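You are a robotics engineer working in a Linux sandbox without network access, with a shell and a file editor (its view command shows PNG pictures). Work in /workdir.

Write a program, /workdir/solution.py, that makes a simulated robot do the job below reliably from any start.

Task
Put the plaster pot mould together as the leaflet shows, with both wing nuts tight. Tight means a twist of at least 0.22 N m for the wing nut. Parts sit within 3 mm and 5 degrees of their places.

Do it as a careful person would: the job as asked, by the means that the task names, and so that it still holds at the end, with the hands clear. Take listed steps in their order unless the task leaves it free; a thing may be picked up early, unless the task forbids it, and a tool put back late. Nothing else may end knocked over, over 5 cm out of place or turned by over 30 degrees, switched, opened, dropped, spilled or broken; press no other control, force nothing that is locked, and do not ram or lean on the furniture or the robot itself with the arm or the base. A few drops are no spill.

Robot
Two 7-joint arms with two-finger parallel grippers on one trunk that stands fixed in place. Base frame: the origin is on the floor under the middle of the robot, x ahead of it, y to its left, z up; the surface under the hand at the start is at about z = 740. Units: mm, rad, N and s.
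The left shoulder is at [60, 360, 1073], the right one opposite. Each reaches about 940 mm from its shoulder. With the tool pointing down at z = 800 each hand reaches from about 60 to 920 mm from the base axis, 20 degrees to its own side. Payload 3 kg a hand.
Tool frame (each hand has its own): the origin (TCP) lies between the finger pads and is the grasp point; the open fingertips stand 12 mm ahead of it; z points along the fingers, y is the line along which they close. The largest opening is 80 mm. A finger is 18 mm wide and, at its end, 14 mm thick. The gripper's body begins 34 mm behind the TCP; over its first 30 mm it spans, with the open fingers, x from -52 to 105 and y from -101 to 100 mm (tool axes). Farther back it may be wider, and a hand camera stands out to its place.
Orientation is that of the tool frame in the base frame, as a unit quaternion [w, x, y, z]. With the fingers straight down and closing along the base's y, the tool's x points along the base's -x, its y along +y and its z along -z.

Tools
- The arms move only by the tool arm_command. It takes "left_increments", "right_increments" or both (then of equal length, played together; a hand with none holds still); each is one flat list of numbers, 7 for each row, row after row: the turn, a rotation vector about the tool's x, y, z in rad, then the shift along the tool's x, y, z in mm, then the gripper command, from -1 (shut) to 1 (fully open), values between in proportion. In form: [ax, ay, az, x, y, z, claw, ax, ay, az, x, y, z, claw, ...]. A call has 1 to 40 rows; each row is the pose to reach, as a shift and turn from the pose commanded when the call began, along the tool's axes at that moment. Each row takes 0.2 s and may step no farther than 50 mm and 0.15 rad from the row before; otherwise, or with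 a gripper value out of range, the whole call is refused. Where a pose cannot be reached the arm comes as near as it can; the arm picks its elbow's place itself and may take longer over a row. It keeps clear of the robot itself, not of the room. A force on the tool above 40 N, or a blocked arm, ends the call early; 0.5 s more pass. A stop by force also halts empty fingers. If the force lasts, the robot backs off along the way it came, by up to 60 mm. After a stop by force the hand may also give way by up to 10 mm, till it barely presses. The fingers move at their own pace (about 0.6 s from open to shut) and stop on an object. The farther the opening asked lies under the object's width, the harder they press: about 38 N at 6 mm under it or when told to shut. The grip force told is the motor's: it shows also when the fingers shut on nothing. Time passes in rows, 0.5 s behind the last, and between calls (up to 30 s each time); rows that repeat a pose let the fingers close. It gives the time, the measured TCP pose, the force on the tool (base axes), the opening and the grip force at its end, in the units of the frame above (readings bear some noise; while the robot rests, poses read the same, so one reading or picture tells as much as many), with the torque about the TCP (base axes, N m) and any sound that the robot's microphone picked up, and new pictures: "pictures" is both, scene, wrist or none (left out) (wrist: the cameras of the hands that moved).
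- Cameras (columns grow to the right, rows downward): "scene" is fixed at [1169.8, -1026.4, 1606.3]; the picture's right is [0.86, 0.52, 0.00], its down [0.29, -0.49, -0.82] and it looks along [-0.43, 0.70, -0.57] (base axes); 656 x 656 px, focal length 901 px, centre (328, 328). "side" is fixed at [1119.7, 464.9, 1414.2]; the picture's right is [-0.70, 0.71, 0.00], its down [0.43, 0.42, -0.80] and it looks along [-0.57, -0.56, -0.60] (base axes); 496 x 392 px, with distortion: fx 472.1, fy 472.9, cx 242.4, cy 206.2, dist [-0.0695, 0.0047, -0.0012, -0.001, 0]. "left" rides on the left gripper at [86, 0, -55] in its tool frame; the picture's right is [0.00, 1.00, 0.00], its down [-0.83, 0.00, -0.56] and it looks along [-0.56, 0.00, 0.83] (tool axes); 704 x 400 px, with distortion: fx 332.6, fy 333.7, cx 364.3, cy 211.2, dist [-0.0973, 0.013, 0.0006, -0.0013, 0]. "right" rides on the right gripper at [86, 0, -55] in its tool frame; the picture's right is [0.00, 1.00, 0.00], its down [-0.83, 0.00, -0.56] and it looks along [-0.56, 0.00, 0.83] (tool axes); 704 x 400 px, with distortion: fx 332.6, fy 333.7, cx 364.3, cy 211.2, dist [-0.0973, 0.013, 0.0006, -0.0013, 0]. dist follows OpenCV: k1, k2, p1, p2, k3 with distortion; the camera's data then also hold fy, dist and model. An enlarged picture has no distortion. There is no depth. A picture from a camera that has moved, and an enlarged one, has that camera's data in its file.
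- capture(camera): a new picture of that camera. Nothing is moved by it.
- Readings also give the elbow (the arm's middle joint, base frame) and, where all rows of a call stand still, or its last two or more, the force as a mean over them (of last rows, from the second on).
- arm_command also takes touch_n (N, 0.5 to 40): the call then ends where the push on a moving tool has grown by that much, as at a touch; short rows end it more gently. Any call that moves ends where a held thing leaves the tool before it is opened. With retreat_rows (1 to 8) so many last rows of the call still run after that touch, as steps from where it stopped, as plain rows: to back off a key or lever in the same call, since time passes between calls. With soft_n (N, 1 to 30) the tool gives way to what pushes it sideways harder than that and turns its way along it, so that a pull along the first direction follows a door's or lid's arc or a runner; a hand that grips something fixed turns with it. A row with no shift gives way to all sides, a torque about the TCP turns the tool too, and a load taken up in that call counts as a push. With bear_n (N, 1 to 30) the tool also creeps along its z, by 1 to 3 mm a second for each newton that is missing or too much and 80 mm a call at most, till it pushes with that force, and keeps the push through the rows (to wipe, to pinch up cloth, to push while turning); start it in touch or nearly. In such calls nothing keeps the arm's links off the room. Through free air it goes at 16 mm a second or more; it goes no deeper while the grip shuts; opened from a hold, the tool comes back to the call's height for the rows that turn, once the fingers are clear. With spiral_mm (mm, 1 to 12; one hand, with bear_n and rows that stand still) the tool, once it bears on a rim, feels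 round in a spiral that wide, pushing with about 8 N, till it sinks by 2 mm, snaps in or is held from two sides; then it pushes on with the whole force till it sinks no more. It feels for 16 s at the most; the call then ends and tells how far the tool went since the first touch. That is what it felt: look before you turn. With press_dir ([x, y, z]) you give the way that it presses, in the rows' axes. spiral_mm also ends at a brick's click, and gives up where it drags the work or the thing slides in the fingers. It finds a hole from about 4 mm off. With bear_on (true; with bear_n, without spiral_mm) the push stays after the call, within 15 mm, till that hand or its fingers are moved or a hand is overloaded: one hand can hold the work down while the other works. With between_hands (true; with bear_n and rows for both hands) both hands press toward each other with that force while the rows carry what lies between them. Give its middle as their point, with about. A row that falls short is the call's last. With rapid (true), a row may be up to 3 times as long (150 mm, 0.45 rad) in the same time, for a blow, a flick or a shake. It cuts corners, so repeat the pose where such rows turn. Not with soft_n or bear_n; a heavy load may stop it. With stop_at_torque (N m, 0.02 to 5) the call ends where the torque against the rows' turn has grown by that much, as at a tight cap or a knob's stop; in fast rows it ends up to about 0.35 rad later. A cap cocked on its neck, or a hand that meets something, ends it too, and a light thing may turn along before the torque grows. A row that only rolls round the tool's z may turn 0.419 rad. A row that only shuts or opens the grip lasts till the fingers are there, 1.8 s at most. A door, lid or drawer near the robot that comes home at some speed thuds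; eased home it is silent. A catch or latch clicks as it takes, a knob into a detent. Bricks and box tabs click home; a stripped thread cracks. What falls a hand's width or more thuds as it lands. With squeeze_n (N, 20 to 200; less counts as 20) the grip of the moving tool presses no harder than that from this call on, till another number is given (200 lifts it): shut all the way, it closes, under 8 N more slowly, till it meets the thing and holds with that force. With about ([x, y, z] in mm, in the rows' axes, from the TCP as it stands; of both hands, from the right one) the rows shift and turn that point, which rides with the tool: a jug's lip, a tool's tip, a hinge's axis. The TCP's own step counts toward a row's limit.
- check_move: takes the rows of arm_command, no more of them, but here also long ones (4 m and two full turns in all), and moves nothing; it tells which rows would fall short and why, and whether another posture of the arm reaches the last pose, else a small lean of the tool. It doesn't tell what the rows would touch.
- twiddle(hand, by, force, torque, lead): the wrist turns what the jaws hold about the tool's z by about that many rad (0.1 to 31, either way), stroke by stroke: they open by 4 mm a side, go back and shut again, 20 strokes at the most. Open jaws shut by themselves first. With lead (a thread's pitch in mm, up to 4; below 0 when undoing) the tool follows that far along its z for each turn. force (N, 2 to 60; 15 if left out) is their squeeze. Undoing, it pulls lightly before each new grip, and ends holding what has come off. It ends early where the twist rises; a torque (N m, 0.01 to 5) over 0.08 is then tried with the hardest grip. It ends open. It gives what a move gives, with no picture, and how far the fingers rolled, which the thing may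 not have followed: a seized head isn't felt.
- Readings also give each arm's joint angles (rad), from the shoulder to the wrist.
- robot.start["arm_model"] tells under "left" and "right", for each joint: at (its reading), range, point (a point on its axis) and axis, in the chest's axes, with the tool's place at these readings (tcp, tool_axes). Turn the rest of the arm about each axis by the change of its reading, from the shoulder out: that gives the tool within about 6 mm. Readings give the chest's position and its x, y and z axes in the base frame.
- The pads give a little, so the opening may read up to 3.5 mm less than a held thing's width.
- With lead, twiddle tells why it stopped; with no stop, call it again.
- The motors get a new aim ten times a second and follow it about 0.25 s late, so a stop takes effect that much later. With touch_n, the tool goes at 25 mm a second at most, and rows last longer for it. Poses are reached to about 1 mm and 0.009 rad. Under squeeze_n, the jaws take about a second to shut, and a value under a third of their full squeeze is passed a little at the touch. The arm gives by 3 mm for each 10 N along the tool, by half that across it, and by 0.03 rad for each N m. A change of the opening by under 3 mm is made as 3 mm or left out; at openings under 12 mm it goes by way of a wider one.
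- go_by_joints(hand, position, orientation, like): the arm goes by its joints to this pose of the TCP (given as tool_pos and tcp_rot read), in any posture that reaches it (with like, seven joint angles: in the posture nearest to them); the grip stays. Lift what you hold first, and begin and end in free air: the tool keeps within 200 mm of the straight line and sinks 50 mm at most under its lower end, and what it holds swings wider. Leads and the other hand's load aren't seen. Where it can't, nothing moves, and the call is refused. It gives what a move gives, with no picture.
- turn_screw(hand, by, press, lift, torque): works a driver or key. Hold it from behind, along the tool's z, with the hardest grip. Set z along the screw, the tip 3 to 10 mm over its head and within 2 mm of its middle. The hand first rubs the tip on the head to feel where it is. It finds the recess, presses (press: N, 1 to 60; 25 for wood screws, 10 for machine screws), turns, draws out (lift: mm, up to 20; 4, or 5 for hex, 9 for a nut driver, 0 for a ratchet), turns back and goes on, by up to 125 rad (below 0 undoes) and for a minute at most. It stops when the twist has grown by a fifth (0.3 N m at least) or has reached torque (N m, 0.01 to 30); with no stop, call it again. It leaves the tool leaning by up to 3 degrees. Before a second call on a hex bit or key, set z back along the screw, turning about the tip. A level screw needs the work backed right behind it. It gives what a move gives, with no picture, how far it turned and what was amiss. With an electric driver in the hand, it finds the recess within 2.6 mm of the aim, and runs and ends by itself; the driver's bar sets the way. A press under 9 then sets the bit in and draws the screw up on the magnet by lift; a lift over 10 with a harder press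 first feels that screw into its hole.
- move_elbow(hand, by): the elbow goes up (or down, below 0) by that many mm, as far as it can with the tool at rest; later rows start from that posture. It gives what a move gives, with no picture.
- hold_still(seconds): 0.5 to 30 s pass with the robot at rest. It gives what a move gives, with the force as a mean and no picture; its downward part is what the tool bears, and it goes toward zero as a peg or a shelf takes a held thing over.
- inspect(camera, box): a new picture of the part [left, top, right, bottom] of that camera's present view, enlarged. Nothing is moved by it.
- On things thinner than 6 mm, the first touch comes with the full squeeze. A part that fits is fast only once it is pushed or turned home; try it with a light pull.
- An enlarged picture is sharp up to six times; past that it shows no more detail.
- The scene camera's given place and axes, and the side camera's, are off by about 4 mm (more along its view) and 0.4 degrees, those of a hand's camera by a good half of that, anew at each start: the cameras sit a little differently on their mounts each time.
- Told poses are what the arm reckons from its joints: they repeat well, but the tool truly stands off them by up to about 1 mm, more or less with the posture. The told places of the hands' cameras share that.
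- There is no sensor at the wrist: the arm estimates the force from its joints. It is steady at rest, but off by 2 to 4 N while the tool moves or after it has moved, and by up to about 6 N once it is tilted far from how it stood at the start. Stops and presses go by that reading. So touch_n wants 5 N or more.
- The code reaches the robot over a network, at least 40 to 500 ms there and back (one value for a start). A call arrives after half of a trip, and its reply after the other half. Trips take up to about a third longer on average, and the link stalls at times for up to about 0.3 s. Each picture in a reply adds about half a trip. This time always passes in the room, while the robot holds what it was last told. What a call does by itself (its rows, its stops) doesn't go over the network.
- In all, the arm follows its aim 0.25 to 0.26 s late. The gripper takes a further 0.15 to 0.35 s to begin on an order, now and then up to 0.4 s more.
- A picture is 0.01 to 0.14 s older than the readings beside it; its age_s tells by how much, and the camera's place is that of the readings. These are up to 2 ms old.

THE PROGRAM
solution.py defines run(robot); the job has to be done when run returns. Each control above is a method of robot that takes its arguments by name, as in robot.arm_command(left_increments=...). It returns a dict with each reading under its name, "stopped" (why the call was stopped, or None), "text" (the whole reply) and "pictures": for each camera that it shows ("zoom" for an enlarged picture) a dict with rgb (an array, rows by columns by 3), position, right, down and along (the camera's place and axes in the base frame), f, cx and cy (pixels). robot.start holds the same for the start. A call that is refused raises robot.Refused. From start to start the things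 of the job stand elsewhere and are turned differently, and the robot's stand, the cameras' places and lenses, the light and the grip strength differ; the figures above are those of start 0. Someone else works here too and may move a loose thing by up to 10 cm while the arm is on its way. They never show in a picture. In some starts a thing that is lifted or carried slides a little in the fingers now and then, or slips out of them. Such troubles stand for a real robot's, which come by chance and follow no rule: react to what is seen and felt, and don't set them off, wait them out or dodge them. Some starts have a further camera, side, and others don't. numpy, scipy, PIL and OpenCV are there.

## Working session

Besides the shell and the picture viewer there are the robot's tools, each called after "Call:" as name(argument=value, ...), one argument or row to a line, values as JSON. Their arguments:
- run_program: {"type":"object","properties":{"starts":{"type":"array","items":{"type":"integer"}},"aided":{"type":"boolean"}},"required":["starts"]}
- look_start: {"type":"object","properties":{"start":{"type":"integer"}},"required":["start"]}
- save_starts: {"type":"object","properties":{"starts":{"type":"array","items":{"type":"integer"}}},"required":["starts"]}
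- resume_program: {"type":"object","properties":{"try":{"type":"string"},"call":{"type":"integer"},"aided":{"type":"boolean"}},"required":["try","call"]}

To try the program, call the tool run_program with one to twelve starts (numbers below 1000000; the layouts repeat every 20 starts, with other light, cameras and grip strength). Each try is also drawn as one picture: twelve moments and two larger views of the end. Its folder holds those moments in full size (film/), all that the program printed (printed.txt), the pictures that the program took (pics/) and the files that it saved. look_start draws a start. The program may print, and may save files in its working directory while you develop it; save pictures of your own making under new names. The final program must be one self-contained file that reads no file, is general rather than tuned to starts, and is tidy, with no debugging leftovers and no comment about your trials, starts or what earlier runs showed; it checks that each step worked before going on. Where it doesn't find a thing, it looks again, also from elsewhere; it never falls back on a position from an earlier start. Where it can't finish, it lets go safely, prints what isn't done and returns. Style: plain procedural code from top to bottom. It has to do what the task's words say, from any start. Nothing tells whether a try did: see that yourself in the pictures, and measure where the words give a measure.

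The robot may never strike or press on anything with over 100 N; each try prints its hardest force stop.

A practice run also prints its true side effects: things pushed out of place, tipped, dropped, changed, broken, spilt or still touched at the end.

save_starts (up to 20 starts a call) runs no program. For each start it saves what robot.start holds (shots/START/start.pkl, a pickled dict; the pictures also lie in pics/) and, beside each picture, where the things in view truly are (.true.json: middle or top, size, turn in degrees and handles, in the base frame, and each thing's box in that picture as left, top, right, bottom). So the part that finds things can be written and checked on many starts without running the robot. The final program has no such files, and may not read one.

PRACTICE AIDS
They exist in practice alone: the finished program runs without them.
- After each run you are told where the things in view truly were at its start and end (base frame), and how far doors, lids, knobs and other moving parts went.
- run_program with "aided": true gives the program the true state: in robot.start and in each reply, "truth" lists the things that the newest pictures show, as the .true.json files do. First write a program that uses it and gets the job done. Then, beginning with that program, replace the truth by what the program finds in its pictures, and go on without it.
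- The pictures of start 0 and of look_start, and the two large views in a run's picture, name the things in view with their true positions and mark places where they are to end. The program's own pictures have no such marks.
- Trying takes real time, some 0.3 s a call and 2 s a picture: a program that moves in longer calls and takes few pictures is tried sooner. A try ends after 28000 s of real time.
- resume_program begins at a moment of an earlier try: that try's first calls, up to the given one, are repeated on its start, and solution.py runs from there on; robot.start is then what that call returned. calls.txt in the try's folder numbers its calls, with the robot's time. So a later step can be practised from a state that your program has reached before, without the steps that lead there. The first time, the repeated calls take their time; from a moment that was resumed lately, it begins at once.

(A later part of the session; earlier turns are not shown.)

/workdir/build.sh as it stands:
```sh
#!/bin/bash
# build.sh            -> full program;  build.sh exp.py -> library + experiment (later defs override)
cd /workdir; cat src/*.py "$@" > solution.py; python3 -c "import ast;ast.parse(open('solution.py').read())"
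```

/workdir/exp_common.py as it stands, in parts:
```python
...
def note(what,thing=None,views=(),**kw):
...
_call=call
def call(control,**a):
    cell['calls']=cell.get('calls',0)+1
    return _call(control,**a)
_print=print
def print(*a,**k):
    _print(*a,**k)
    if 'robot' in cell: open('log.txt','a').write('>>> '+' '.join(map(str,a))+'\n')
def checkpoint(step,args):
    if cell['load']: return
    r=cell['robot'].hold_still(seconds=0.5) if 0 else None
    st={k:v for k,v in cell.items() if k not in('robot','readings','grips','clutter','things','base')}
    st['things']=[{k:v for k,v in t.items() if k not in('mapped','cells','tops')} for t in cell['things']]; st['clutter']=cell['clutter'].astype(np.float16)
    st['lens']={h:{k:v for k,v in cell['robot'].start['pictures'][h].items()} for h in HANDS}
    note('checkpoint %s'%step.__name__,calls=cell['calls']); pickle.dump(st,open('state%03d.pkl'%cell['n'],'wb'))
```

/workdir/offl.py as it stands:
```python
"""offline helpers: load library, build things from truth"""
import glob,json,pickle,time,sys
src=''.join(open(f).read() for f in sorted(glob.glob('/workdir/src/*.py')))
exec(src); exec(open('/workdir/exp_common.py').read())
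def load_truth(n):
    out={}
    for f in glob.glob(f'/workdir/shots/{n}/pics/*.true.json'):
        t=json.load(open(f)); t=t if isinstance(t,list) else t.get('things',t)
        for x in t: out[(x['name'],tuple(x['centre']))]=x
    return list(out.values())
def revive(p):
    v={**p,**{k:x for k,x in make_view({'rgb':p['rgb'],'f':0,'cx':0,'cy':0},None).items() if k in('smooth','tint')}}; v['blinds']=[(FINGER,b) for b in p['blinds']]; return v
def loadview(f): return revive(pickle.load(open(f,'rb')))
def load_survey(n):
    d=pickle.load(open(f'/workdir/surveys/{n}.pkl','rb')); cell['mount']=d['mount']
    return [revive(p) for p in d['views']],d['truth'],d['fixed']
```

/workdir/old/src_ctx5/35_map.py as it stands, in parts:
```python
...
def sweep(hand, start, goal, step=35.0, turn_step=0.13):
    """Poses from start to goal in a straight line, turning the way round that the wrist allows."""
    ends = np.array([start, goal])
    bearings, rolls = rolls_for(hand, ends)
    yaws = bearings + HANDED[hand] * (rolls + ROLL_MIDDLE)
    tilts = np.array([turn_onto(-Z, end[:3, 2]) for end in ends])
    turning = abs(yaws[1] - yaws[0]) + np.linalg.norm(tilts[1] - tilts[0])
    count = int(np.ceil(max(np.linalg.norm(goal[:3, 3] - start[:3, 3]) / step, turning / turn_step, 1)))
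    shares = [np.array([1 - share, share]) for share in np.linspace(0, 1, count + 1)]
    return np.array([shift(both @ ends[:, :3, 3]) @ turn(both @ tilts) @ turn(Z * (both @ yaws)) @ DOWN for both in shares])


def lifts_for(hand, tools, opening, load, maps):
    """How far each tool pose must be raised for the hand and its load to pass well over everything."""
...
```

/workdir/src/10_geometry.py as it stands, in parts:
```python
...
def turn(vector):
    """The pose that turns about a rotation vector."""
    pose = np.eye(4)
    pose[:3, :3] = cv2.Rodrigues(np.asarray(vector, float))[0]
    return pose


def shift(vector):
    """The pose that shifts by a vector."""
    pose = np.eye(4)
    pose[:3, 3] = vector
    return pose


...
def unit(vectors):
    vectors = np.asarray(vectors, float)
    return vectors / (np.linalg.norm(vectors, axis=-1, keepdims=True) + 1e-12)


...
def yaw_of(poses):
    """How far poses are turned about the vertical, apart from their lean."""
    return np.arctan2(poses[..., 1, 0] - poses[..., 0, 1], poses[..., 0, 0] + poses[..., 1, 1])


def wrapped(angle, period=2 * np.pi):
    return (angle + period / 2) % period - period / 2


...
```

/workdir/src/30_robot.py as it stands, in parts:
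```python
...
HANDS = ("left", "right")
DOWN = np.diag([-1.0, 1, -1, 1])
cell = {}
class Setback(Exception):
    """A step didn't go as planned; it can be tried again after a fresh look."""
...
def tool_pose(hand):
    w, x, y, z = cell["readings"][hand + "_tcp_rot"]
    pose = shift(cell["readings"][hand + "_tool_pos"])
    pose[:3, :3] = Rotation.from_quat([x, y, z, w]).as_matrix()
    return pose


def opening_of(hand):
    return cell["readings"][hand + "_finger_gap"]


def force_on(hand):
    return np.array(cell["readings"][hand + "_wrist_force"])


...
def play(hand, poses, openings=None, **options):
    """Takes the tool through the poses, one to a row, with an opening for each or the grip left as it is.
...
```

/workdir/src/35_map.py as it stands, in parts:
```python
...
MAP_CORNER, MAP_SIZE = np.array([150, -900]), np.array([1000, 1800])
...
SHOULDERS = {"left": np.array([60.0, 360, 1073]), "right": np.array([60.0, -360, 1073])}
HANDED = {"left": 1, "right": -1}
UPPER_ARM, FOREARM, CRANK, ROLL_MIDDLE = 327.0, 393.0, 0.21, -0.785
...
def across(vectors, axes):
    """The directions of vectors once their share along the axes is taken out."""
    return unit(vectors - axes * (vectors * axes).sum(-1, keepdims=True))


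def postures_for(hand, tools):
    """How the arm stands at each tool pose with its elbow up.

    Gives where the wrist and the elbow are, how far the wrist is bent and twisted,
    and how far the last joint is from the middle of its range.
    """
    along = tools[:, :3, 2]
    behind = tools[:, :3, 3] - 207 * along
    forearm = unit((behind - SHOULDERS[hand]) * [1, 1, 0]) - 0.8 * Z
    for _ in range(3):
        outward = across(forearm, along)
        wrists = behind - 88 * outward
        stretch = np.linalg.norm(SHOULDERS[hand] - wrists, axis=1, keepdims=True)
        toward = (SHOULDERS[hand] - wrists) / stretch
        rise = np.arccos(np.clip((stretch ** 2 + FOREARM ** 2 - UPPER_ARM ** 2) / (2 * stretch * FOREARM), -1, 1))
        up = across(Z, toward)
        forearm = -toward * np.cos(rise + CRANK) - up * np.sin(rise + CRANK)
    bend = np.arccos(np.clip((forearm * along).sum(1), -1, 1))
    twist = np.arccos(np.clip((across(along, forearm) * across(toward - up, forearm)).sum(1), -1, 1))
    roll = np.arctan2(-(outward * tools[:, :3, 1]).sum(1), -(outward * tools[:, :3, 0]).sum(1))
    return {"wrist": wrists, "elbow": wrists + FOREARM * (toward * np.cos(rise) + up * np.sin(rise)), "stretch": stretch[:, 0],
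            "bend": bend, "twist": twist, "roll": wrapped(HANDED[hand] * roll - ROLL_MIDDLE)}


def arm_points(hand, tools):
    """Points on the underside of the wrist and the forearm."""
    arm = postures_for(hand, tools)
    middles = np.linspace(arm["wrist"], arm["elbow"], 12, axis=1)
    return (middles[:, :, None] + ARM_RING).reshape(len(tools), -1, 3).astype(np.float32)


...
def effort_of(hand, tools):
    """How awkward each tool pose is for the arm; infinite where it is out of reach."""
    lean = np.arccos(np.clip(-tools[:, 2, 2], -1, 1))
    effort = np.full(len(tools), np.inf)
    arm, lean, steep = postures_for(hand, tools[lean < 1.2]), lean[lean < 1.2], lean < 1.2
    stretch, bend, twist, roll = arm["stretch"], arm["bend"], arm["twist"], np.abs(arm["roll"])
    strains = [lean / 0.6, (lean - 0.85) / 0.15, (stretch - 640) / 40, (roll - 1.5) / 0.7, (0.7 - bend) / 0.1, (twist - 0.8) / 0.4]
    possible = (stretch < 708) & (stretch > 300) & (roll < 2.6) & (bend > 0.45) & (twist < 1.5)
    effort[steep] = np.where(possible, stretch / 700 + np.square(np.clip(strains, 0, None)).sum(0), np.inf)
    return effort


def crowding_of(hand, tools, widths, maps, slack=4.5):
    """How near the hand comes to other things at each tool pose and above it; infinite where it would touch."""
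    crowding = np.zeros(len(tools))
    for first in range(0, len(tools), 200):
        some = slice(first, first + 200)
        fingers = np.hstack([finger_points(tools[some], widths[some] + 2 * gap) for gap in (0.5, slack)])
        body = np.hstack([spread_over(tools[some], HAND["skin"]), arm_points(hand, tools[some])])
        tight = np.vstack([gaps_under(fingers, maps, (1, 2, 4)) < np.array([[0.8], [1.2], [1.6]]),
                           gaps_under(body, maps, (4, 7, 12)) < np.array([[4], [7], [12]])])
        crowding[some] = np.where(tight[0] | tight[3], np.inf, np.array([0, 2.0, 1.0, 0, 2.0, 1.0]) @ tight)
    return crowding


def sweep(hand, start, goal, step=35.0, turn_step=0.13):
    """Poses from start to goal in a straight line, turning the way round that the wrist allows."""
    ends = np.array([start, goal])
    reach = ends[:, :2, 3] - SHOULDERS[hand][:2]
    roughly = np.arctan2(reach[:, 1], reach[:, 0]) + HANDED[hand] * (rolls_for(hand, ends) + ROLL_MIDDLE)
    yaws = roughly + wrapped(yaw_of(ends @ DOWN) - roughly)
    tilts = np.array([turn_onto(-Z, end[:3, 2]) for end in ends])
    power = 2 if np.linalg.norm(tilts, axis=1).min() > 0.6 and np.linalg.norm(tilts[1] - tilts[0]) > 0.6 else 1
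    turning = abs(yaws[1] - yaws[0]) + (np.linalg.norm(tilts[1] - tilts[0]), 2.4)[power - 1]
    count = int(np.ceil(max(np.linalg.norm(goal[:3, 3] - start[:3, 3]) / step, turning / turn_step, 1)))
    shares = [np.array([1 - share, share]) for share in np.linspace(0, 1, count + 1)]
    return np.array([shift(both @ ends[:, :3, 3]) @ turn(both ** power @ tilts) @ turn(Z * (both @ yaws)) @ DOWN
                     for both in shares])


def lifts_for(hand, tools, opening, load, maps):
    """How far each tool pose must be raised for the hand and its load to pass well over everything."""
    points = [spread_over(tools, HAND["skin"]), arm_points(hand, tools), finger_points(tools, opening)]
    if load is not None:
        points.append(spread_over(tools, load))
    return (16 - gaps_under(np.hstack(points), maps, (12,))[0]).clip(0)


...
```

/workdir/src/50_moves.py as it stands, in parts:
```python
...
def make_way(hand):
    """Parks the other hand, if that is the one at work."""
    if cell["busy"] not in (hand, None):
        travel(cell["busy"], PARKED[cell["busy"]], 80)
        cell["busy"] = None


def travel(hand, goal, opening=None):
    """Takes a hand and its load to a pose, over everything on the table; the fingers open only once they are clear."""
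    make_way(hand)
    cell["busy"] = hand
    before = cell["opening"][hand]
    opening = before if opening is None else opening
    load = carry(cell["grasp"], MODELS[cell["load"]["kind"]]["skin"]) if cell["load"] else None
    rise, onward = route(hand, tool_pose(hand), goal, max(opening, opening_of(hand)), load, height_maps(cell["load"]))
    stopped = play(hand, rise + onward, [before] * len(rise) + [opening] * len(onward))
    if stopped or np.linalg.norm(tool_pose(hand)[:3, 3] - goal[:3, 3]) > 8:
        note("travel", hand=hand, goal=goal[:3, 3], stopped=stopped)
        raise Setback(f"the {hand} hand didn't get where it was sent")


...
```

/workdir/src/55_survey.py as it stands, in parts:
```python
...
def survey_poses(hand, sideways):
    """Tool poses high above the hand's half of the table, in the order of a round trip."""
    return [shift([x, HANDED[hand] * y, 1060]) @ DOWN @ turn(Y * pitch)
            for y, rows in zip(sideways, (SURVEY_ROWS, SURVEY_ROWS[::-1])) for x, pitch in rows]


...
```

```bash
cd /workdir; python3 - <<'EOF'
p='src/50_moves.py'; s=open(p).read()
s=s.replace('''def travel(hand, goal, opening=None):''','''def raise_elbow(hand):
    """Brings the elbow back up if the arm has let it swing out."""
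    drop = postures_for(hand, tool_pose(hand)[None])["elbow"][0, 2] - cell["readings"][hand + "_elbow"][2]
    if drop > 20:
        note("elbow", hand=hand, drop=drop, q=np.array(cell["readings"][hand + "_joint angles"]))
        call("move_elbow", hand=hand, by=float(drop))
        note("raised", hand=hand, q=np.array(cell["readings"][hand + "_joint angles"]), s=cell["readings"]["stopped"])


def travel(hand, goal, opening=None):''')
s=s.replace('''    cell["busy"] = hand
    before''','''    cell["busy"] = hand
    raise_elbow(hand)
    before''')
s=s.replace('''        note("travel", hand=hand, goal=goal[:3, 3], stopped=stopped)
        raise Setback(f"the {hand} hand didn't get where it was sent")
''','''        note("travel", hand=hand, goal=goal[:3, 3], stopped=stopped, q=np.array(cell["readings"][hand + "_joint angles"]))
        raise Setback(f"the {hand} hand didn't get where it was sent")
    raise_elbow(hand)
''')
open(p,'w').write(s)
p='exp_common.py'; s=open(p).read()
s=s.replace('''    cell['calls']=cell.get('calls',0)+1
    return _call(control,**a)
''','''    cell['calls']=cell.get('calls',0)+1
    r=_call(control,**a); R=cell['readings']
    if control not in('inspect','capture'):
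        h=a.get('hand') or ('left' if 'left_increments' in a else 'right' if 'right_increments' in a else cell['busy'] or 'left')
        open('trace.txt','a').write('%d t%.1f %s %s n%d %s p%s q%s F%s T%s gap%.1f %s %s\\n'%(cell['calls'],R['t'],control,h,len(a.get(h+'_increments',()))//7,{k:v for k,v in a.items() if 'incr' not in k and k!='hand'} or '',np.array(R[h+'_tool_pos']),np.array(R[h+'_joint angles']),force_on(h),np.array(R[h+'_wrist_torque']),opening_of(h),(r['stopped'] or '')[:150],{k:v for k,v in r.items() if 'sound' in k or 'heard' in k} or ''))
    return r
_within=within_reach
def within_reach(hand,tools):
    ok=_within(hand,tools); cell['calls']+=1
    if not ok: note('unreachable %s %s'%(hand,tools[-1][:3,3]))
    return ok
''')
open(p,'w').write(s)
EOF
cat > t_post2.py <<'EOF'
exec(open('/workdir/offl.py').read())
for z in (755,850,900):
    T=np.array([shift([60+r,360,z])@DOWN for r in range(330,830,50)]); P=postures_for('left',T); print(z,P['bend'],effort_of('left',T))
print(postures_for('left',np.array(survey_poses('left',(420,140))))['bend'])
EOF
OMP_NUM_THREADS=1 python3 t_post2.py; (OMP_NUM_THREADS=1 python3 t_plan.py 0 1 2 3 4 5 6 7 8 9 > tmp/p0.txt &  OMP_NUM_THREADS=1 python3 t_plan.py 10 11 12 13 14 15 16 17 18 19 > tmp/p1.txt; wait); cat tmp/p0.txt tmp/p1.txt | cut -c1-120
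```

```text
755 [0.04 0.06 0.15 0.24 0.34 0.43 0.54 0.65 0.79 0.99] [ inf  inf  inf  inf  inf  inf 3.43 1.08 1.01 3.32]
850 [0.32 0.35 0.4  0.46 0.53 0.6  0.69 0.79 0.91 1.08] [ inf  inf  inf 6.27 3.58 1.62 0.78 0.85 0.92 2.69]
900 [0.52 0.52 0.55 0.59 0.64 0.71 0.78 0.88 0.99 1.16] [ inf  inf 2.77 1.78 0.96 0.7  0.78 0.85 0.92 2.73]
[1.52 1.59 1.1  1.16 1.64 1.51]
== start 0
pin 1.7s r w12 g[-11.   0.  26.] pitch 24>22 roll 0.1>0.0 stop [ 570. -285.  755.] lean 90
pin 0.4s r w12 g[-9.  0. 30.] pitch 45>-45 roll 0.3>-1.5 FINAL [662. -79. 770.] lean 0
side 1.1s l w46 g[33. 24. 23.] pitch 46>-45 roll 1.8>-1.0 stop [820.  90. 798.] lean 90
side 0.3s l w29 g[ 3. 14. 37.] pitch 52>-38 roll -0.3>-1.1 stop [813. 367. 740.] lean 0
side 0.3s l w29 g[ 1. 14. 38.] pitch -8>-8 roll -0.4>1.5 FINAL [638. -77. 782.] lean 0
nut 0.6s l w43 g[ 0.  2. 23.] pitch 14>15 roll 1.5>0.3 stop [560. 160. 749.] lean 0
nut 0.3s r w19 g[ 0.  0. 15.] pitch 0>-0 roll 1.1>1.3 FINAL [718. -84. 848.] lean 0
== start 1
== start 2
pin 1.3s l w12 g[-13.   0.  24.] pitch 12>15 roll 0.9>0.6 stop [442.  23. 746.] lean 90
pin 0.6s l w12 g[ 9.  0. 30.] pitch 45>-45 roll 0.6>-1.5 FINAL [655. 175. 770.] lean 0
nut 1.0s l w43 g[ 0.  9. 17.] pitch -7>58 roll 1.6>0.0 stop [ 445. -203.  745.] lean 32
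nut 0.4s l w19 g[ 0.  0. 15.] pitch 0>-0 roll 0.7>1.3 FINAL [710. 188. 848.] lean 0
nut 0.5s r w43 g[ 0. 11. 22.] pitch 29>-36 roll 1.6>-1.5 stop [623. -35. 755.] lean 32
nut 0.4s r w19 g[ 0.  0. 15.] pitch 0>-0 roll 0.8>1.4 FINAL [554. 151. 847.] lean 0
== start 3
pin 0.5s l w12 g[ 9.  0. 30.] pitch 44>-45 roll 1.4>-1.6 FINAL [619.  22. 770.] lean 0
nut 0.6s r w43 g[ 0. 11. 22.] pitch 29>-36 roll 1.5>-1.7 stop [ 583. -185.  754.] lean 32
nut 0.4s l w19 g[ 0.  0. 15.] pitch 0>0 roll -1.0>-1.3 FINAL [717.  58. 848.] lean 0
== start 4
nut 0.6s r w43 g[ 0.  1. 23.] pitch 8>8 roll 0.9>-0.6 stop [ 800. -320.  740.] lean 0
nut 0.4s r w19 g[ 0.  0. 15.] pitch 0>-0 roll 0.8>1.3 FINAL [578.  55. 847.] lean 0
== start 5
nut 0.5s r w43 g[ 0.  2. 23.] pitch 15>15 roll 0.1>0.7 stop [ 500. -170.  740.] lean 0
nut 0.4s l w19 g[ 0.  0. 15.] pitch 0>0 roll 0.6>0.6 FINAL [714.  10. 847.] lean 0
== start 6
nut 0.4s l w43 g[ 0.  9. 18.] pitch -14>51 roll 1.9>-0.1 stop [ 445. -223.  745.] lean 32
nut 0.4s l w19 g[ 0.  0. 15.] pitch 0>-0 roll 0.7>1.3 FINAL [727. 152. 848.] lean 0
== start 7
nut 0.9s l w43 g[ 0. 12. 17.] pitch -10>58 roll 1.6>-0.0 stop [ 535. -163.  745.] lean 32
nut 0.4s l w19 g[ 0.  0. 15.] pitch 0>0 roll 0.6>0.8 FINAL [742.  57. 847.] lean 0
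== start 8
== start 9
nut 0.5s r w43 g[ 0.  2. 23.] pitch 22>22 roll 0.1>-0.4 stop [450. 190. 740.] lean 0
nut 0.4s r w19 g[ 0.  0. 15.] pitch 0>0 roll 0.7>-1.1 FINAL [539.  59. 847.] lean 0
nut 0.5s r w43 g[ 0.  2. 23.] pitch 23>22 roll 1.2>0.9 stop [ 470. -250.  740.] lean 0
nut 0.4s l w19 g[ 0.  0. 15.] pitch 0>-0 roll 0.2>-1.3 FINAL [679. -19. 848.] lean 0
== start 10
== start 11
== start 12
nut 0.5s r w43 g[ 0.  2. 23.] pitch 15>15 roll 1.0>0.7 stop [ 500. -180.  740.] lean 0
nut 0.4s l w19 g[ 0.  0. 15.] pitch 0>0 roll 0.6>-0.1 FINAL [636.  74. 848.] lean 0
nut 1.1s r w43 g[ 0. 11. 22.] pitch 29>-36 roll 1.6>-1.8 stop [ 583. -235.  754.] lean 32
nut 0.4s l w19 g[ 0.  0. 15.] pitch 0>0 roll -1.0>0.1 FINAL [677. -80. 847.] lean 0
== start 13
nut NO PLAN [458.76 320.1  746.18] 40.84358787917842
== start 14
nut 0.5s l w43 g[ 0. 11. 23.] pitch 37>-28 roll -0.5>-1.9 stop [545. 163. 745.] lean 32
nut 0.4s r w19 g[ 0.  0. 15.] pitch 0>0 roll -0.5>1.3 FINAL [567. -17. 848.] lean 0
nut 0.6s r w43 g[ 0.  2. 23.] pitch 23>22 roll 1.1>1.2 stop [ 490. -190.  740.] lean 0
nut 0.4s l w19 g[ 0.  0. 15.] pitch 0>0 roll -0.4>-1.2 FINAL [727.  -3. 847.] lean 0
== start 15
nut 0.5s r w43 g[ 0. -3. 22.] pitch 30>30 roll 1.4>0.3 stop [ 490. -200.  740.] lean 0
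nut 0.4s l w19 g[ 0.  0. 15.] pitch 0>-0 roll -1.4>1.3 FINAL [744. -27. 848.] lean 0
== start 16
== start 17
nut 0.5s r w43 g[ 0.  5. 28.] pitch 23>22 roll 0.5>1.2 stop [ 500. -220.  740.] lean 0
nut 0.4s l w19 g[ 0.  0. 15.] pitch 0>-0 roll -0.4>-1.3 FINAL [661. 213. 847.] lean 0
== start 18
== start 19
nut 0.5s r w43 g[ 0.  2. 23.] pitch -23>-22 roll -1.5>-1.5 stop [ 630. -190.  749.] lean 0
nut 0.4s r w19 g[ 0.  0. 15.] pitch 0>-0 roll 0.6>-1.4 FINAL [758. -41. 847.] lean 0
```

```bash
cd /workdir; cat > exp7.py <<'EOF'
def run(robot):
    cell.update(robot=robot, readings=dict(robot.start), opening={hand: 80 for hand in HANDS}, busy="right", load=None,
                things=[], grips={}, tint={}, clutter=np.full(MAP_SIZE, 790, np.float32))
    h='left'
    def J(m):
        r=cell['readings']; P=postures_for(h,tool_pose(h)[None]); open('log.txt','a').write('%s t%.1f p %s q %s el %s up: bend %.2f tw %.2f roll %.2f elz %.0f %s\n'%(m,r['t'],np.round(r[h+'_tool_pos']),np.array(r[h+'_joint angles']),np.round(r[h+'_elbow']),P['bend'][0],P['twist'][0],P['roll'][0]+ROLL_MIDDLE,P['elbow'][0,2],r['stopped'] or ''))
    def go(T): play(h,list(sweep(h,tool_pose(h),T)[1:])+[T])
    make_way(h)
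    for P,side in (([500,300,900],0),([500,300,900],.25),([620,100,900],0)):
        b=np.arctan2(P[1]-360,P[0]-60); H=shift(P)@turn(Z*(b-.785))@DOWN
        go(H); J('up'); r=call('move_elbow',hand=h,by=100.); J('raised'); open('log.txt','a').write(r['text'][:200].replace('\n',' ')+'\n')
        a=b+side
        for lean in (.15,.3,.45,.6,.75,.9):
            go(shift(P)@turn(np.array([np.sin(a),-np.cos(a),0])*lean)@turn(Z*(b-.785))@DOWN); J('  lean %.2f'%lean)
            if lean==.6: call('move_elbow',hand=h,by=100.); J('  raised')
        go(H); J('back'); call('move_elbow',hand=h,by=100.); J('raised')
EOF
./build.sh exp_common.py exp7.py
```

```text
(no output)
```

Call:
run_program(
  starts=[9],
)

```text
start 9: the program crashed; ended at 19 s after 10 calls; force stops 0; side effects: none; picture: runs/021_start9/film.png
truly, at the start (base frame, mm): mould base middle [610.0, 20.0, 794.0], turned 151.0 degrees; plaster foot piece middle [657.0, 289.0, 763.0], turned -93.0 degrees; drain pin middle [562.0, 369.0, 764.0], turned 82.0 degrees; plaster side piece middle [742.0, 257.0, 775.0], turned -102.0 degrees; drain pin middle [556.0, 239.0, 764.0], turned -164.0 degrees; plaster side piece middle [645.0, -229.0, 775.0], turned -92.0 degrees; pouring plate middle [725.0, -231.0, 767.0], turned -92.0 degrees; wing nut middle [586.0, -256.0, 760.0], turned -10.0 degrees; wing nut middle [529.0, -328.0, 760.0], turned 49.0 degrees; ware board middle [650.0, -229.0, 750.0], turned -92.0 degrees; ware board middle [662.0, 289.0, 752.0], turned -93.0 degrees; tea towel middle [633.0, -504.0, 758.0], its own corners [[626.0, -491.0, 741.0], [580.0, -596.0, 745.0], [589.0, -589.0, 754.0], [741.0, -428.0, 741.0]], 30% lying open; leaflet middle [912.0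, 20.0, 873.0], turned -87.0 degrees
truly, at the end (base frame, mm): mould base middle [610.0, 20.0, 794.0], turned 151.0 degrees; plaster foot piece middle [657.0, 289.0, 763.0], turned -93.0 degrees; drain pin middle [562.0, 369.0, 764.0], turned 82.0 degrees; plaster side piece middle [742.0, 257.0, 775.0], turned -102.0 degrees; drain pin middle [556.0, 239.0, 764.0], turned -164.0 degrees; plaster side piece middle [645.0, -229.0, 775.0], turned -92.0 degrees; pouring plate middle [725.0, -231.0, 767.0], turned -92.0 degrees; wing nut middle [586.0, -256.0, 760.0], turned -10.0 degrees; wing nut middle [529.0, -328.0, 760.0], turned 49.0 degrees; ware board middle [662.0, 289.0, 752.0], turned -93.0 degrees; tea towel middle [633.0, -504.0, 758.0], its own corners [[626.0, -491.0, 741.0], [580.0, -596.0, 745.0], [589.0, -589.0, 754.0], [741.0, -428.0, 741.0]], 30% lying open; pink mailer left inner wall middle [410.0, -693.0, 741.0], turned to 0.0 degrees (shut 90.0, open 0.0); pink mailer left wall top middle [410.0, -728.0, 741.0], turned to 0.0 degrees (shut 90.0, open 0.0); pink mailer left outer wall middle [410.0, -764.0, 741.0], turned to -0.0 degrees (shut 90.0, open 0.0); pink mailer left back ear middle [495.0, -776.0, 741.0], turned to 0.0 degrees (shut 90.0, open 0.0)
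truly, parts that move: pink mailer left inner wall turns from 90 (shut) to 0 (open) degrees: 0 at the start, 0 to 0 on the way, 0 at the end; pink mailer left wall top turns from 90 (shut) to 0 (open) degrees: 0 at the start, 0 to 0 on the way, 0 at the end; pink mailer left outer wall turns from 90 (shut) to 0 (open) degrees: -0 at the start, -0 to -0 on the way, -0 at the end; pink mailer left back ear turns from 90 (shut) to 0 (open) degrees: 0 at the start, 0 to 0 on the way, 0 at the end
Traceback (most recent call last):
  File "solution.py", line 1835, in run
    go(shift(P)@turn(np.array([np.sin(a),-np.cos(a),0])*lean)@turn(Z*(b-.785))@DOWN); J('  lean %.2f'%lean)
    ~~^^^^^^^^^^^^^^^^^^^^^^^^^^^^^^^^^^^^^^^^^^^^^^^^^^^^^^^^^^^^^^^^^^^^^^^^^^^^^^
  File "solution.py", line 1828, in go
    def go(T): play(h,list(sweep(h,tool_pose(h),T)[1:])+[T])
               ~~~~^^^^^^^^^^^^^^^^^^^^^^^^^^^^^^^^^^^^^^^^^
  File "solution.py", line 476, in play
    stopped = call("arm_command", **{hand + "_increments": rows}, **options)["stopped"]
              ~~~~^^^^^^^^^^^^^^^^^^^^^^^^^^^^^^^^^^^^^^^^^^^^^^^^^^^^^^^^^^
  File "solution.py", line 1801, in call
    r=_call(control,**a); R=cell['readings']
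  File "solution.py", line 430, in call
    reply = getattr(cell["robot"], control)(**arguments)
Refused: row 1 steps farther than a row can; nothing moved
```

```bash
cd /workdir; cat runs/021_start9/log.txt
```

```text
up t5.6 p [500. 300. 900.] q [ 0.21  0.   -0.07  2.58  0.01  0.56 -0.79] el [ 143.  349. 1389.] up: bend 0.56 tw 0.00 roll -0.79 elz 1389 
raised t6.5 p [500. 300. 900.] q [ 0.21  0.   -0.07  2.58  0.    0.56 -0.79] el [ 142.  349. 1389.] up: bend 0.56 tw 0.00 roll -0.78 elz 1389 
t: 6.5 left_tool_pos: [500.1, 300.1, 899.7] left_tcp_rot: [-0.002, 0.443, 0.897, -0.001] left_wrist_force: [0.2, -1.1, 0.3] left_wrist_torque: [0.0, -0.06, 0.15] left_finger_gap: 80.0 left_grip_force:
  lean 0.15 t7.8 p [500. 300. 900.] q [ 0.21 -0.03 -0.07  2.68 -0.01  0.34 -0.78] el [ 132.  351. 1392.] up: bend 0.34 tw 0.00 roll -0.79 elz 1392 
  lean 0.30 t9.1 p [499. 300. 900.] q [ 0.21 -0.04 -0.07  2.77  0.    0.1  -0.79] el [ 130.  351. 1392.] up: bend 0.10 tw 0.02 roll -0.79 elz 1392 
  lean 0.45 t10.4 p [501. 300. 900.] q [ 0.2  -0.01 -0.07  2.84 -0.04 -0.14 -0.75] el [ 140.  350. 1389.] up: bend 0.14 tw 3.14 roll -0.78 elz 1390 
  lean 0.60 t11.6 p [500. 300. 900.] q [ 0.19  0.06 -0.08  2.89 -0.07 -0.4  -0.74] el [ 160.  347. 1384.] up: bend 0.39 tw 3.06 roll -1.01 elz 1384 
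  raised t12.6 p [500. 300. 900.] q [ 0.19  0.06 -0.08  2.89 -0.07 -0.4  -0.74] el [ 160.  347. 1384.] up: bend 0.39 tw 3.07 roll -1.01 elz 1384 
```

```bash
cd /workdir; python3 - <<'EOF'
p='src/35_map.py'; s=open(p).read()
a=s.index('def postures_for'); b=s.index('def arm_points')
s=s[:a]+'''def postures_for(hand, tools):
    """About how the arm stands at each tool pose with its elbow up.

    Gives where the wrist and the elbow are, how far the arm is stretched, how far the tool is bent in from the forearm
    and aside from the arm's plane, and how far the last joint is from the middle of its range.
    """
    along = tools[:, :3, 2]
    behind = tools[:, :3, 3] - 207 * along
    outward = unit((behind - SHOULDERS[hand]) * [1, 1, 0])
    wrists = behind - 88 * across(outward, along)
    stretch = np.linalg.norm(SHOULDERS[hand] - wrists, axis=1)
    toward = unit(SHOULDERS[hand] - wrists)
    rise = np.arccos(np.clip((stretch ** 2 + FOREARM ** 2 - UPPER_ARM ** 2) / (2 * stretch * FOREARM), -1, 1))
    forearm = toward * np.cos(rise)[:, None] + across(Z, toward) * np.sin(rise)[:, None]
    return {"wrist": wrists, "elbow": wrists + FOREARM * forearm, "stretch": stretch,
            "bend": np.arccos(toward[:, 2]) - rise - CRANK - np.arctan2((along * outward).sum(1), -along[:, 2]),
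            "aside": np.abs(np.arcsin(np.cross(along, outward)[:, 2].clip(-1, 1))),
            "roll": wrapped(HANDED[hand] * (yaw_of(tools @ DOWN) - np.arctan2(outward[:, 1], outward[:, 0])) - ROLL_MIDDLE)}


'''+s[b:]
open(p,'w').write(s)
EOF
cat > exp7.py <<'EOF'
def run(robot):
    cell.update(robot=robot, readings=dict(robot.start), opening={hand: 80 for hand in HANDS}, busy="right", load=None,
                things=[], grips={}, tint={}, clutter=np.full(MAP_SIZE, 790, np.float32))
    h='left'; rec=[]
    def J(m):
        r=cell['readings']; P=postures_for(h,tool_pose(h)[None]); rec.append((m,tool_pose(h),r[h+'_joint angles']))
        open('log.txt','a').write('%s t%.0f q %s elz %.0f up: bend %.2f aside %.2f roll %.2f elz %.0f %s\n'%(m,r['t'],np.array(r[h+'_joint angles']),r[h+'_elbow'][2],P['bend'][0],P['aside'][0],P['roll'][0]+ROLL_MIDDLE,P['elbow'][0,2],r['stopped'] or ''))
    def go(T):
        try: play(h,list(sweep(h,tool_pose(h),T)[1:])+[T])
        except robot.Refused as e: J('refused')
    make_way(h)
    for P in ([540,340,850],[720,360,880]):
      for side in (.8,1.57,-1.57,-.8,2.4,0):
        b=np.arctan2(P[1]-360,P[0]-60); H=shift(P)@turn(Z*(b-.785))@DOWN
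        go(H); J('up'); call('move_elbow',hand=h,by=150.); J('raised')
        a=b+side
        for lean in (.45,.9):
            go(shift(P)@turn(np.array([np.sin(a),-np.cos(a),0])*lean)@turn(Z*(b-.785))@DOWN); J('  side %.1f lean %.2f'%(side,lean))
        if side in(1.57,-.8): call('move_elbow',hand=h,by=150.); J('  raised')
    go(H); J('up'); call('move_elbow',hand=h,by=150.); J('raised')
    pickle.dump(rec,open('rec.pkl','wb'))
EOF
./build.sh exp_common.py exp7.py
```

```text
(no output)
```

Call:
run_program(
  starts=[9],
)

```text
start 9: the program ran to its end; ended at 95 s after 55 calls; force stops 0; side effects: none; picture: runs/022_start9/film.png
truly, at the start (base frame, mm): mould base middle [610.0, 20.0, 794.0], turned 151.0 degrees; plaster foot piece middle [657.0, 289.0, 763.0], turned -93.0 degrees; drain pin middle [562.0, 369.0, 764.0], turned 82.0 degrees; plaster side piece middle [742.0, 257.0, 775.0], turned -102.0 degrees; drain pin middle [556.0, 239.0, 764.0], turned -164.0 degrees; plaster side piece middle [645.0, -229.0, 775.0], turned -92.0 degrees; pouring plate middle [725.0, -231.0, 767.0], turned -92.0 degrees; wing nut middle [586.0, -256.0, 760.0], turned -10.0 degrees; wing nut middle [529.0, -328.0, 760.0], turned 49.0 degrees; ware board middle [650.0, -229.0, 750.0], turned -92.0 degrees; ware board middle [662.0, 289.0, 752.0], turned -93.0 degrees; tea towel middle [633.0, -504.0, 758.0], its own corners [[626.0, -491.0, 741.0], [580.0, -596.0, 745.0], [589.0, -589.0, 754.0], [741.0, -428.0, 741.0]], 30% lying open; leaflet middle [912.0, 20.0, 873.0], turned -87.0 degrees
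truly, at the end (base frame, mm): mould base middle [610.0, 20.0, 794.0], turned 151.0 degrees; plaster foot piece middle [657.0, 289.0, 763.0], turned -93.0 degrees; drain pin middle [562.0, 369.0, 764.0], turned 82.0 degrees; plaster side piece middle [742.0, 257.0, 775.0], turned -102.0 degrees; drain pin middle [556.0, 239.0, 764.0], turned -164.0 degrees; plaster side piece middle [645.0, -229.0, 775.0], turned -92.0 degrees; pouring plate middle [725.0, -231.0, 767.0], turned -92.0 degrees; wing nut middle [586.0, -256.0, 760.0], turned -10.0 degrees; wing nut middle [529.0, -328.0, 760.0], turned 49.0 degrees; ware board middle [662.0, 289.0, 752.0], turned -93.0 degrees; tea towel middle [633.0, -504.0, 758.0], its own corners [[626.0, -491.0, 741.0], [580.0, -596.0, 745.0], [589.0, -589.0, 754.0], [741.0, -428.0, 741.0]], 30% lying open; leaflet middle [912.0, 20.0, 873.0], turned -87.0 degrees; pink mailer left inner wall middle [410.0, -693.0, 741.0], turned to 0.0 degrees (shut 90.0, open 0.0); pink mailer left wall top middle [410.0, -728.0, 741.0], turned to 0.0 degrees (shut 90.0, open 0.0); pink mailer left outer wall middle [410.0, -764.0, 741.0], turned to -0.0 degrees (shut 90.0, open 0.0); pink mailer left back ear middle [495.0, -776.0, 741.0], turned to 0.0 degrees (shut 90.0, open 0.0)
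truly, parts that move: pink mailer left inner wall turns from 90 (shut) to 0 (open) degrees: 0 at the start, 0 to 0 on the way, 0 at the end; pink mailer left wall top turns from 90 (shut) to 0 (open) degrees: 0 at the start, 0 to 0 on the way, 0 at the end; pink mailer left outer wall turns from 90 (shut) to 0 (open) degrees: -0 at the start, -0 to -0 on the way, -0 at the end; pink mailer left back ear turns from 90 (shut) to 0 (open) degrees: 0 at the start, 0 to 0 on the way, 0 at the end
```

```bash
cd /workdir; cat runs/022_start9/log.txt
```

```text
up t5 q [ 0.09  0.22 -0.05  2.46  0.02  0.47 -0.8 ] elz 1364 up: bend 0.47 aside 0.00 roll -0.79 elz 1364 
raised t6 q [ 0.09  0.22 -0.05  2.46  0.02  0.47 -0.8 ] elz 1364 up: bend 0.47 aside 0.00 roll -0.78 elz 1364 
  side 0.8 lean 0.45 t8 q [ 0.6   0.24 -0.59  2.53 -1.13  0.2   0.31] elz 1364 up: bend -0.00 aside 0.36 roll -0.63 elz 1363 
  side 0.8 lean 0.90 t10 q [ 0.89  0.3  -0.72  2.5  -1.81  0.54  1.12] elz 1356 up: bend -0.44 aside 0.77 roll -0.48 elz 1336 
up t12 q [ 0.12  0.22 -0.07  2.46  0.04  0.46 -0.81] elz 1364 up: bend 0.46 aside 0.00 roll -0.78 elz 1364 
raised t13 q [ 0.12  0.22 -0.07  2.46  0.04  0.46 -0.81] elz 1364 up: bend 0.46 aside 0.00 roll -0.78 elz 1364 
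  side 1.6 lean 0.45 t15 q [ 0.42  0.26 -0.29  2.4  -0.65  0.65 -0.13] elz 1358 up: bend 0.53 aside 0.44 roll -0.60 elz 1356 
  side 1.6 lean 0.90 t16 q [ 0.61  0.39 -0.32  2.28 -0.91  1.02  0.19] elz 1335 up: bend 0.74 aside 0.84 roll -0.46 elz 1325 
  raised t17 q [ 0.61  0.39 -0.32  2.28 -0.91  1.02  0.19] elz 1335 up: bend 0.74 aside 0.83 roll -0.46 elz 1325 
up t20 q [ 0.11  0.22 -0.07  2.47  0.02  0.46 -0.79] elz 1364 up: bend 0.46 aside 0.01 roll -0.78 elz 1364 
raised t20 q [ 0.11  0.22 -0.07  2.47  0.02  0.46 -0.79] elz 1364 up: bend 0.46 aside 0.01 roll -0.78 elz 1364 
  side -1.6 lean 0.45 t22 q [-0.19  0.26  0.14  2.39  0.69  0.68 -1.47] elz 1358 up: bend 0.54 aside 0.44 roll -0.97 elz 1356 
  side -1.6 lean 0.90 t24 q [-0.39  0.38  0.17  2.27  0.96  1.06 -1.8 ] elz 1335 up: bend 0.74 aside 0.84 roll -1.12 elz 1324 
up t26 q [ 0.09  0.21 -0.05  2.47  0.02  0.46 -0.8 ] elz 1365 up: bend 0.46 aside 0.00 roll -0.79 elz 1365 
raised t27 q [ 0.09  0.21 -0.05  2.47  0.02  0.46 -0.8 ] elz 1364 up: bend 0.46 aside 0.00 roll -0.79 elz 1365 
  side -0.8 lean 0.45 t29 q [-0.35  0.22  0.43  2.52  1.15  0.24 -1.87] elz 1365 up: bend 0.02 aside 0.36 roll -0.93 elz 1362 
  side -0.8 lean 0.90 t30 q [-0.56  0.26  0.47  2.51  1.83  0.62 -2.68] elz 1360 up: bend -0.44 aside 0.77 roll -1.10 elz 1335 
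  raised t32 q [-0.56  0.26  0.47  2.51  1.83  0.62 -2.68] elz 1360 up: bend -0.44 aside 0.78 roll -1.10 elz 1335 
up t34 q [ 0.06  0.21 -0.01  2.47  0.01  0.47 -0.79] elz 1364 up: bend 0.47 aside 0.00 roll -0.78 elz 1365 
raised t35 q [ 0.06  0.21 -0.01  2.47  0.01  0.46 -0.79] elz 1364 up: bend 0.47 aside 0.00 roll -0.79 elz 1365 
  side 2.4 lean 0.45 t36 q [ 0.21  0.35 -0.09  2.19 -0.29  0.98 -0.49] elz 1342 up: bend 0.96 aside 0.26 roll -0.67 elz 1341 
  side 2.4 lean 0.90 t38 q [ 0.32  0.59 -0.11  1.87 -0.39  1.48 -0.42] elz 1289 up: bend 1.46 aside 0.43 roll -0.60 elz 1285 
up t40 q [ 0.04  0.21  0.    2.47  0.01  0.46 -0.79] elz 1364 up: bend 0.46 aside 0.00 roll -0.79 elz 1365 
raised t41 q [ 0.04  0.21  0.    2.47  0.01  0.46 -0.79] elz 1364 up: bend 0.46 aside 0.00 roll -0.79 elz 1365 
  side 0.0 lean 0.45 t43 q [ 0.05  0.24 -0.01  2.7  -0.02 -0.25 -0.78] elz 1360 up: bend -0.25 aside 0.00 roll -0.79 elz 1360 
  side 0.0 lean 0.90 t44 q [ 0.06  0.33 -0.02  2.75 -0.   -0.57 -0.78] elz 1345 up: bend -0.57 aside 0.00 roll -0.79 elz 1345 
up t46 q [-0.04  0.57  0.04  1.77 -0.03  0.8  -0.76] elz 1295 up: bend 0.80 aside 0.00 roll -0.78 elz 1296 
raised t47 q [-0.04  0.56  0.04  1.78 -0.03  0.8  -0.76] elz 1296 up: bend 0.80 aside 0.00 roll -0.78 elz 1296 
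  side 0.8 lean 0.45 t49 q [ 0.3   0.52 -0.29  1.99 -0.51  0.4  -0.27] elz 1309 up: bend 0.33 aside 0.35 roll -0.68 elz 1310 
  side 0.8 lean 0.90 t51 q [ 0.86  0.73 -0.9   2.02 -1.12  0.23  0.53] elz 1273 up: bend -0.15 aside 0.72 roll -0.58 elz 1295 
up t53 q [-0.04  0.57  0.05  1.77 -0.04  0.81 -0.76] elz 1295 up: bend 0.81 aside 0.00 roll -0.78 elz 1296 
raised t54 q [-0.04  0.57  0.05  1.77 -0.04  0.81 -0.76] elz 1295 up: bend 0.81 aside 0.00 roll -0.78 elz 1296 
  side 1.6 lean 0.45 t56 q [ 0.24  0.61 -0.17  1.74 -0.45  0.9  -0.39] elz 1286 up: bend 0.84 aside 0.44 roll -0.65 elz 1286 
  side 1.6 lean 0.90 t57 q [ 0.46  0.74 -0.32  1.62 -0.74  1.15 -0.15] elz 1252 up: bend 1.02 aside 0.87 roll -0.55 elz 1250 
  raised t58 q [ 0.46  0.74 -0.32  1.62 -0.74  1.15 -0.15] elz 1253 up: bend 1.02 aside 0.87 roll -0.55 elz 1250 
up t60 q [-0.05  0.56  0.05  1.78 -0.04  0.8  -0.76] elz 1296 up: bend 0.80 aside 0.00 roll -0.78 elz 1296 
raised t61 q [-0.05  0.56  0.05  1.78 -0.04  0.8  -0.75] elz 1296 up: bend 0.80 aside 0.00 roll -0.78 elz 1296 
  side -1.6 lean 0.45 t63 q [-0.34  0.62  0.28  1.73  0.37  0.89 -1.13] elz 1284 up: bend 0.85 aside 0.45 roll -0.92 elz 1285 
  side -1.6 lean 0.90 t65 q [-0.56  0.77  0.44  1.63  0.65  1.11 -1.38] elz 1248 up: bend 1.03 aside 0.86 roll -1.03 elz 1250 
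up t67 q [-0.05  0.57  0.06  1.78 -0.04  0.8  -0.76] elz 1295 up: bend 0.80 aside 0.00 roll -0.79 elz 1296 
raised t68 q [-0.05  0.57  0.06  1.78 -0.04  0.8  -0.76] elz 1295 up: bend 0.80 aside 0.00 roll -0.79 elz 1296 
  side -0.8 lean 0.45 t70 q [-0.4   0.53  0.39  2.    0.41  0.39 -1.23] elz 1306 up: bend 0.34 aside 0.35 roll -0.89 elz 1309 
  side -0.8 lean 0.90 t72 q [-0.98  0.84  1.02  2.05  0.86  0.12 -1.95] elz 1251 up: bend -0.15 aside 0.72 roll -0.99 elz 1295 
  raised t74 q [-0.32  0.53  0.27  1.98  1.52  0.55 -2.25] elz 1306 up: bend -0.15 aside 0.73 roll -1.00 elz 1294 
up t77 q [ 0.28  0.59 -0.31  1.77  0.24  0.82 -0.93] elz 1292 up: bend 0.80 aside 0.00 roll -0.78 elz 1296 
raised t78 q [ 0.28  0.59 -0.31  1.77  0.24  0.82 -0.93] elz 1292 up: bend 0.80 aside 0.00 roll -0.78 elz 1296 
  side 2.4 lean 0.45 t80 q [ 0.37  0.82 -0.4   1.38 -0.    1.33 -0.74] elz 1233 up: bend 1.35 aside 0.28 roll -0.70 elz 1241 
  side 2.4 lean 0.90 t82 q [ 0.28  1.37 -0.46  0.44 -0.12  2.08 -0.8 ] elz 1062 up: bend 2.11 aside 0.46 roll -0.65 elz 1078 
up t84 q [ 0.34  0.61 -0.38  1.76  0.29  0.82 -0.96] elz 1289 up: bend 0.80 aside 0.01 roll -0.78 elz 1295 
raised t86 q [ 0.17  0.58 -0.19  1.77  0.13  0.81 -0.87] elz 1293 up: bend 0.80 aside 0.01 roll -0.78 elz 1295 
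  side 0.0 lean 0.45 t87 q [ 0.11  0.49 -0.09  2.1   0.24  0.1  -0.97] elz 1313 up: bend 0.10 aside 0.00 roll -0.79 elz 1315 
  side 0.0 lean 0.90 t90 q [ 1.05  0.91 -1.03  2.01  2.47  0.46 -2.57] elz 1233 up: bend -0.60 aside 0.00 roll -0.78 elz 1282 
up t93 q [ 0.83  0.9  -1.01  1.72  0.87  1.05 -1.27] elz 1234 up: bend 0.81 aside 0.00 roll -0.78 elz 1295 
raised t94 q [ 0.37  0.61 -0.41  1.76  0.32  0.83 -0.97] elz 1288 up: bend 0.80 aside 0.00 roll -0.78 elz 1296 
```

```bash
cd /workdir; python3 - <<'EOF'
p='src/35_map.py'; s=open(p).read()
a=s.index('def postures_for'); b=s.index('def arm_points')
s=s[:a]+'''def postures_for(hand, tools):
    """About how the arm stands at each tool pose with its elbow up.

    Gives where the wrist and the elbow are, how far the arm is stretched, how far the tool is bent in from the forearm,
    how far the last joint is from the middle of its range, and how much a sideways lean of the tool adds to that.
    """
    along = tools[:, :3, 2]
    behind = tools[:, :3, 3] - 207 * along
    outward = unit((behind - SHOULDERS[hand]) * [1, 1, 0])
    wrists = behind - 88 * across(outward, along)
    stretch = np.linalg.norm(SHOULDERS[hand] - wrists, axis=1)
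    toward = unit(SHOULDERS[hand] - wrists)
    rise = np.arccos(np.clip((stretch ** 2 + FOREARM ** 2 - UPPER_ARM ** 2) / (2 * stretch * FOREARM), -1, 1))
    elbows = wrists + FOREARM * (toward * np.cos(rise)[:, None] + across(Z, toward) * np.sin(rise)[:, None])
    bend = np.arccos(toward[:, 2]) - rise - CRANK - np.arctan2((along * outward).sum(1), -along[:, 2])
    yaws = yaw_of(tools @ DOWN) - np.arctan2(outward[:, 1], outward[:, 0])
    return {"wrist": wrists, "elbow": elbows, "stretch": stretch, "bend": bend,
            "roll": wrapped(HANDED[hand] * yaws - ROLL_MIDDLE),
            "twist": 0.8 * HANDED[hand] * np.arctan2(np.cross(outward, along)[:, 2], bend.clip(0) + 0.1)}


'''+s[b:]
a=s.index('    lean = np.arccos(np.clip(-tools[:, 2, 2]'); b=s.index('def crowding_of')
s=s[:a]+'''    effort, steep = np.full(len(tools), np.inf), tools[:, 2, 2] < -np.cos(1.2)
    arm, lean = postures_for(hand, tools[steep]), np.arccos(np.minimum(-tools[steep, 2, 2], 1))
    stretch, bend, roll = arm["stretch"], arm["bend"], np.abs(arm["roll"] + arm["twist"])
    strains = [lean / 0.6, (lean - 0.85) / 0.15, (stretch - 640) / 40, (roll - 1.5) / 0.7, -bend / 0.15, arm["twist"] ** 2]
    possible = (stretch < 708) & (stretch > 280) & (roll < 2.6) & (np.abs(arm["roll"]) < 2.6) & (bend > -0.35)
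    effort[steep] = np.where(possible, stretch / 700 + np.square(np.clip(strains, 0, None)).sum(0), np.inf)
    return effort


'''+s[b:]
a=s.index("    power = 2 if"); b=s.index("def lifts_for")
s=s[:a]+'''    turning = abs(yaws[1] - yaws[0]) + np.linalg.norm(tilts[1] - tilts[0])
    count = int(np.ceil(max(np.linalg.norm(goal[:3, 3] - start[:3, 3]) / step, turning / turn_step, 1)))
    shares = [np.array([1 - share, share]) for share in np.linspace(0, 1, count + 1)]
    return np.array([shift(both @ ends[:, :3, 3]) @ turn(both @ tilts) @ turn(Z * (both @ yaws)) @ DOWN for both in shares])


'''+s[b:]
open(p,'w').write(s)
EOF
(OMP_NUM_THREADS=1 python3 t_plan.py 0 1 2 3 4 5 6 7 8 9 > tmp/p0.txt &  OMP_NUM_THREADS=1 python3 t_plan.py 10 11 12 13 14 15 16 17 18 19 > tmp/p1.txt; wait); cat tmp/p0.txt tmp/p1.txt | cut -c1-120
```

```text
== start 0
pin 1.6s r w12 g[-9.  0. 21.] pitch 1>0 roll -0.6>-0.6 stop [ 570. -285.  755.] lean 90
pin 0.5s r w12 g[-9.  0. 30.] pitch 45>-45 roll -0.3>-0.5 FINAL [662. -79. 770.] lean 0
side 1.0s l w46 g[33. 24. 23.] pitch 46>-45 roll 2.5>-0.6 stop [816.  76. 798.] lean 90
side 0.2s r w29 g[ 3. 14. 37.] pitch 52>-37 roll -1.7>-1.9 FINAL [638. -77. 782.] lean 0
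== start 1
== start 2
pin 1.9s l w12 g[-13.   0.  21.] pitch -3>0 roll 0.9>-0.2 stop [482. 333. 746.] lean 90
pin 0.5s l w12 g[ 9.  0. 30.] pitch 45>-45 roll 0.1>-0.6 FINAL [655. 175. 770.] lean 0
nut 0.8s r w43 g[ 0.  9. 18.] pitch -14>51 roll 1.4>-0.1 stop [ 450. -194.  745.] lean 32
nut 0.3s r w19 g[ 0.  0. 15.] pitch 0>-0 roll 1.2>1.4 FINAL [554. 151. 847.] lean 0
nut 0.9s r w43 g[ 0. 11. 22.] pitch 29>-36 roll 2.4>-0.8 stop [453.  25. 745.] lean 32
nut 0.2s l w19 g[ 0.  0. 15.] pitch 0>0 roll -1.1>-1.3 FINAL [710. 188. 848.] lean 0
== start 3
pin 0.4s l w12 g[ 9.  0. 30.] pitch 44>-45 roll 2.1>-0.2 FINAL [664.  39. 770.] lean 0
nut 1.2s r w43 g[ 0. 11. 22.] pitch 29>-36 roll 2.1>-1.6 stop [456. 150. 745.] lean 32
nut 0.2s l w19 g[ 0.  0. 15.] pitch 0>0 roll -0.3>-1.3 FINAL [717.  58. 848.] lean 0
== start 4
== start 5
nut 0.3s r w43 g[ 0.  0. 23.] pitch -1>0 roll -0.2>-0.6 stop [ 500. -270.  740.] lean 0
nut 0.3s r w19 g[ 0.  0. 15.] pitch 0>0 roll 1.0>1.4 FINAL [714.  10. 847.] lean 0
== start 6
nut 0.5s r w43 g[ 0.  9. 18.] pitch -14>51 roll 1.1>-0.4 stop [477. -35. 745.] lean 32
nut 0.3s l w19 g[ 0.  0. 15.] pitch 0>-0 roll -1.1>1.3 FINAL [727. 152. 848.] lean 0
== start 7
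nut 0.9s l w43 g[ 0.  9. 19.] pitch -22>43 roll 1.4>-0.3 stop [447.   5. 745.] lean 32
nut 0.3s l w19 g[ 0.  0. 15.] pitch 0>0 roll 1.0>0.8 FINAL [742.  57. 847.] lean 0
== start 8
== start 9
== start 10
== start 11
== start 12
nut 1.2s r w43 g[ 0. 12. 20.] pitch 21>-43 roll 2.3>-1.0 stop [ 590. -326.  754.] lean 32
nut 0.2s r w19 g[ 0.  0. 15.] pitch 0>-0 roll 0.9>-0.4 FINAL [636.  74. 848.] lean 0
== start 13
nut NO PLAN [458.76 320.1  746.18] 40.84358787917842
== start 14
nut 0.9s l w43 g[ 0. 10. 24.] pitch 44>-35 roll -1.0>-1.5 stop [453. 122. 743.] lean 17
nut 0.3s l w19 g[ 0.  0. 15.] pitch 0>0 roll 0.3>-1.4 FINAL [567. -17. 848.] lean 0
== start 15
== start 16
== start 17
== start 18
== start 19
```

```bash
cd /workdir
./build.sh exp_common.py
```

```text
(no output)
```

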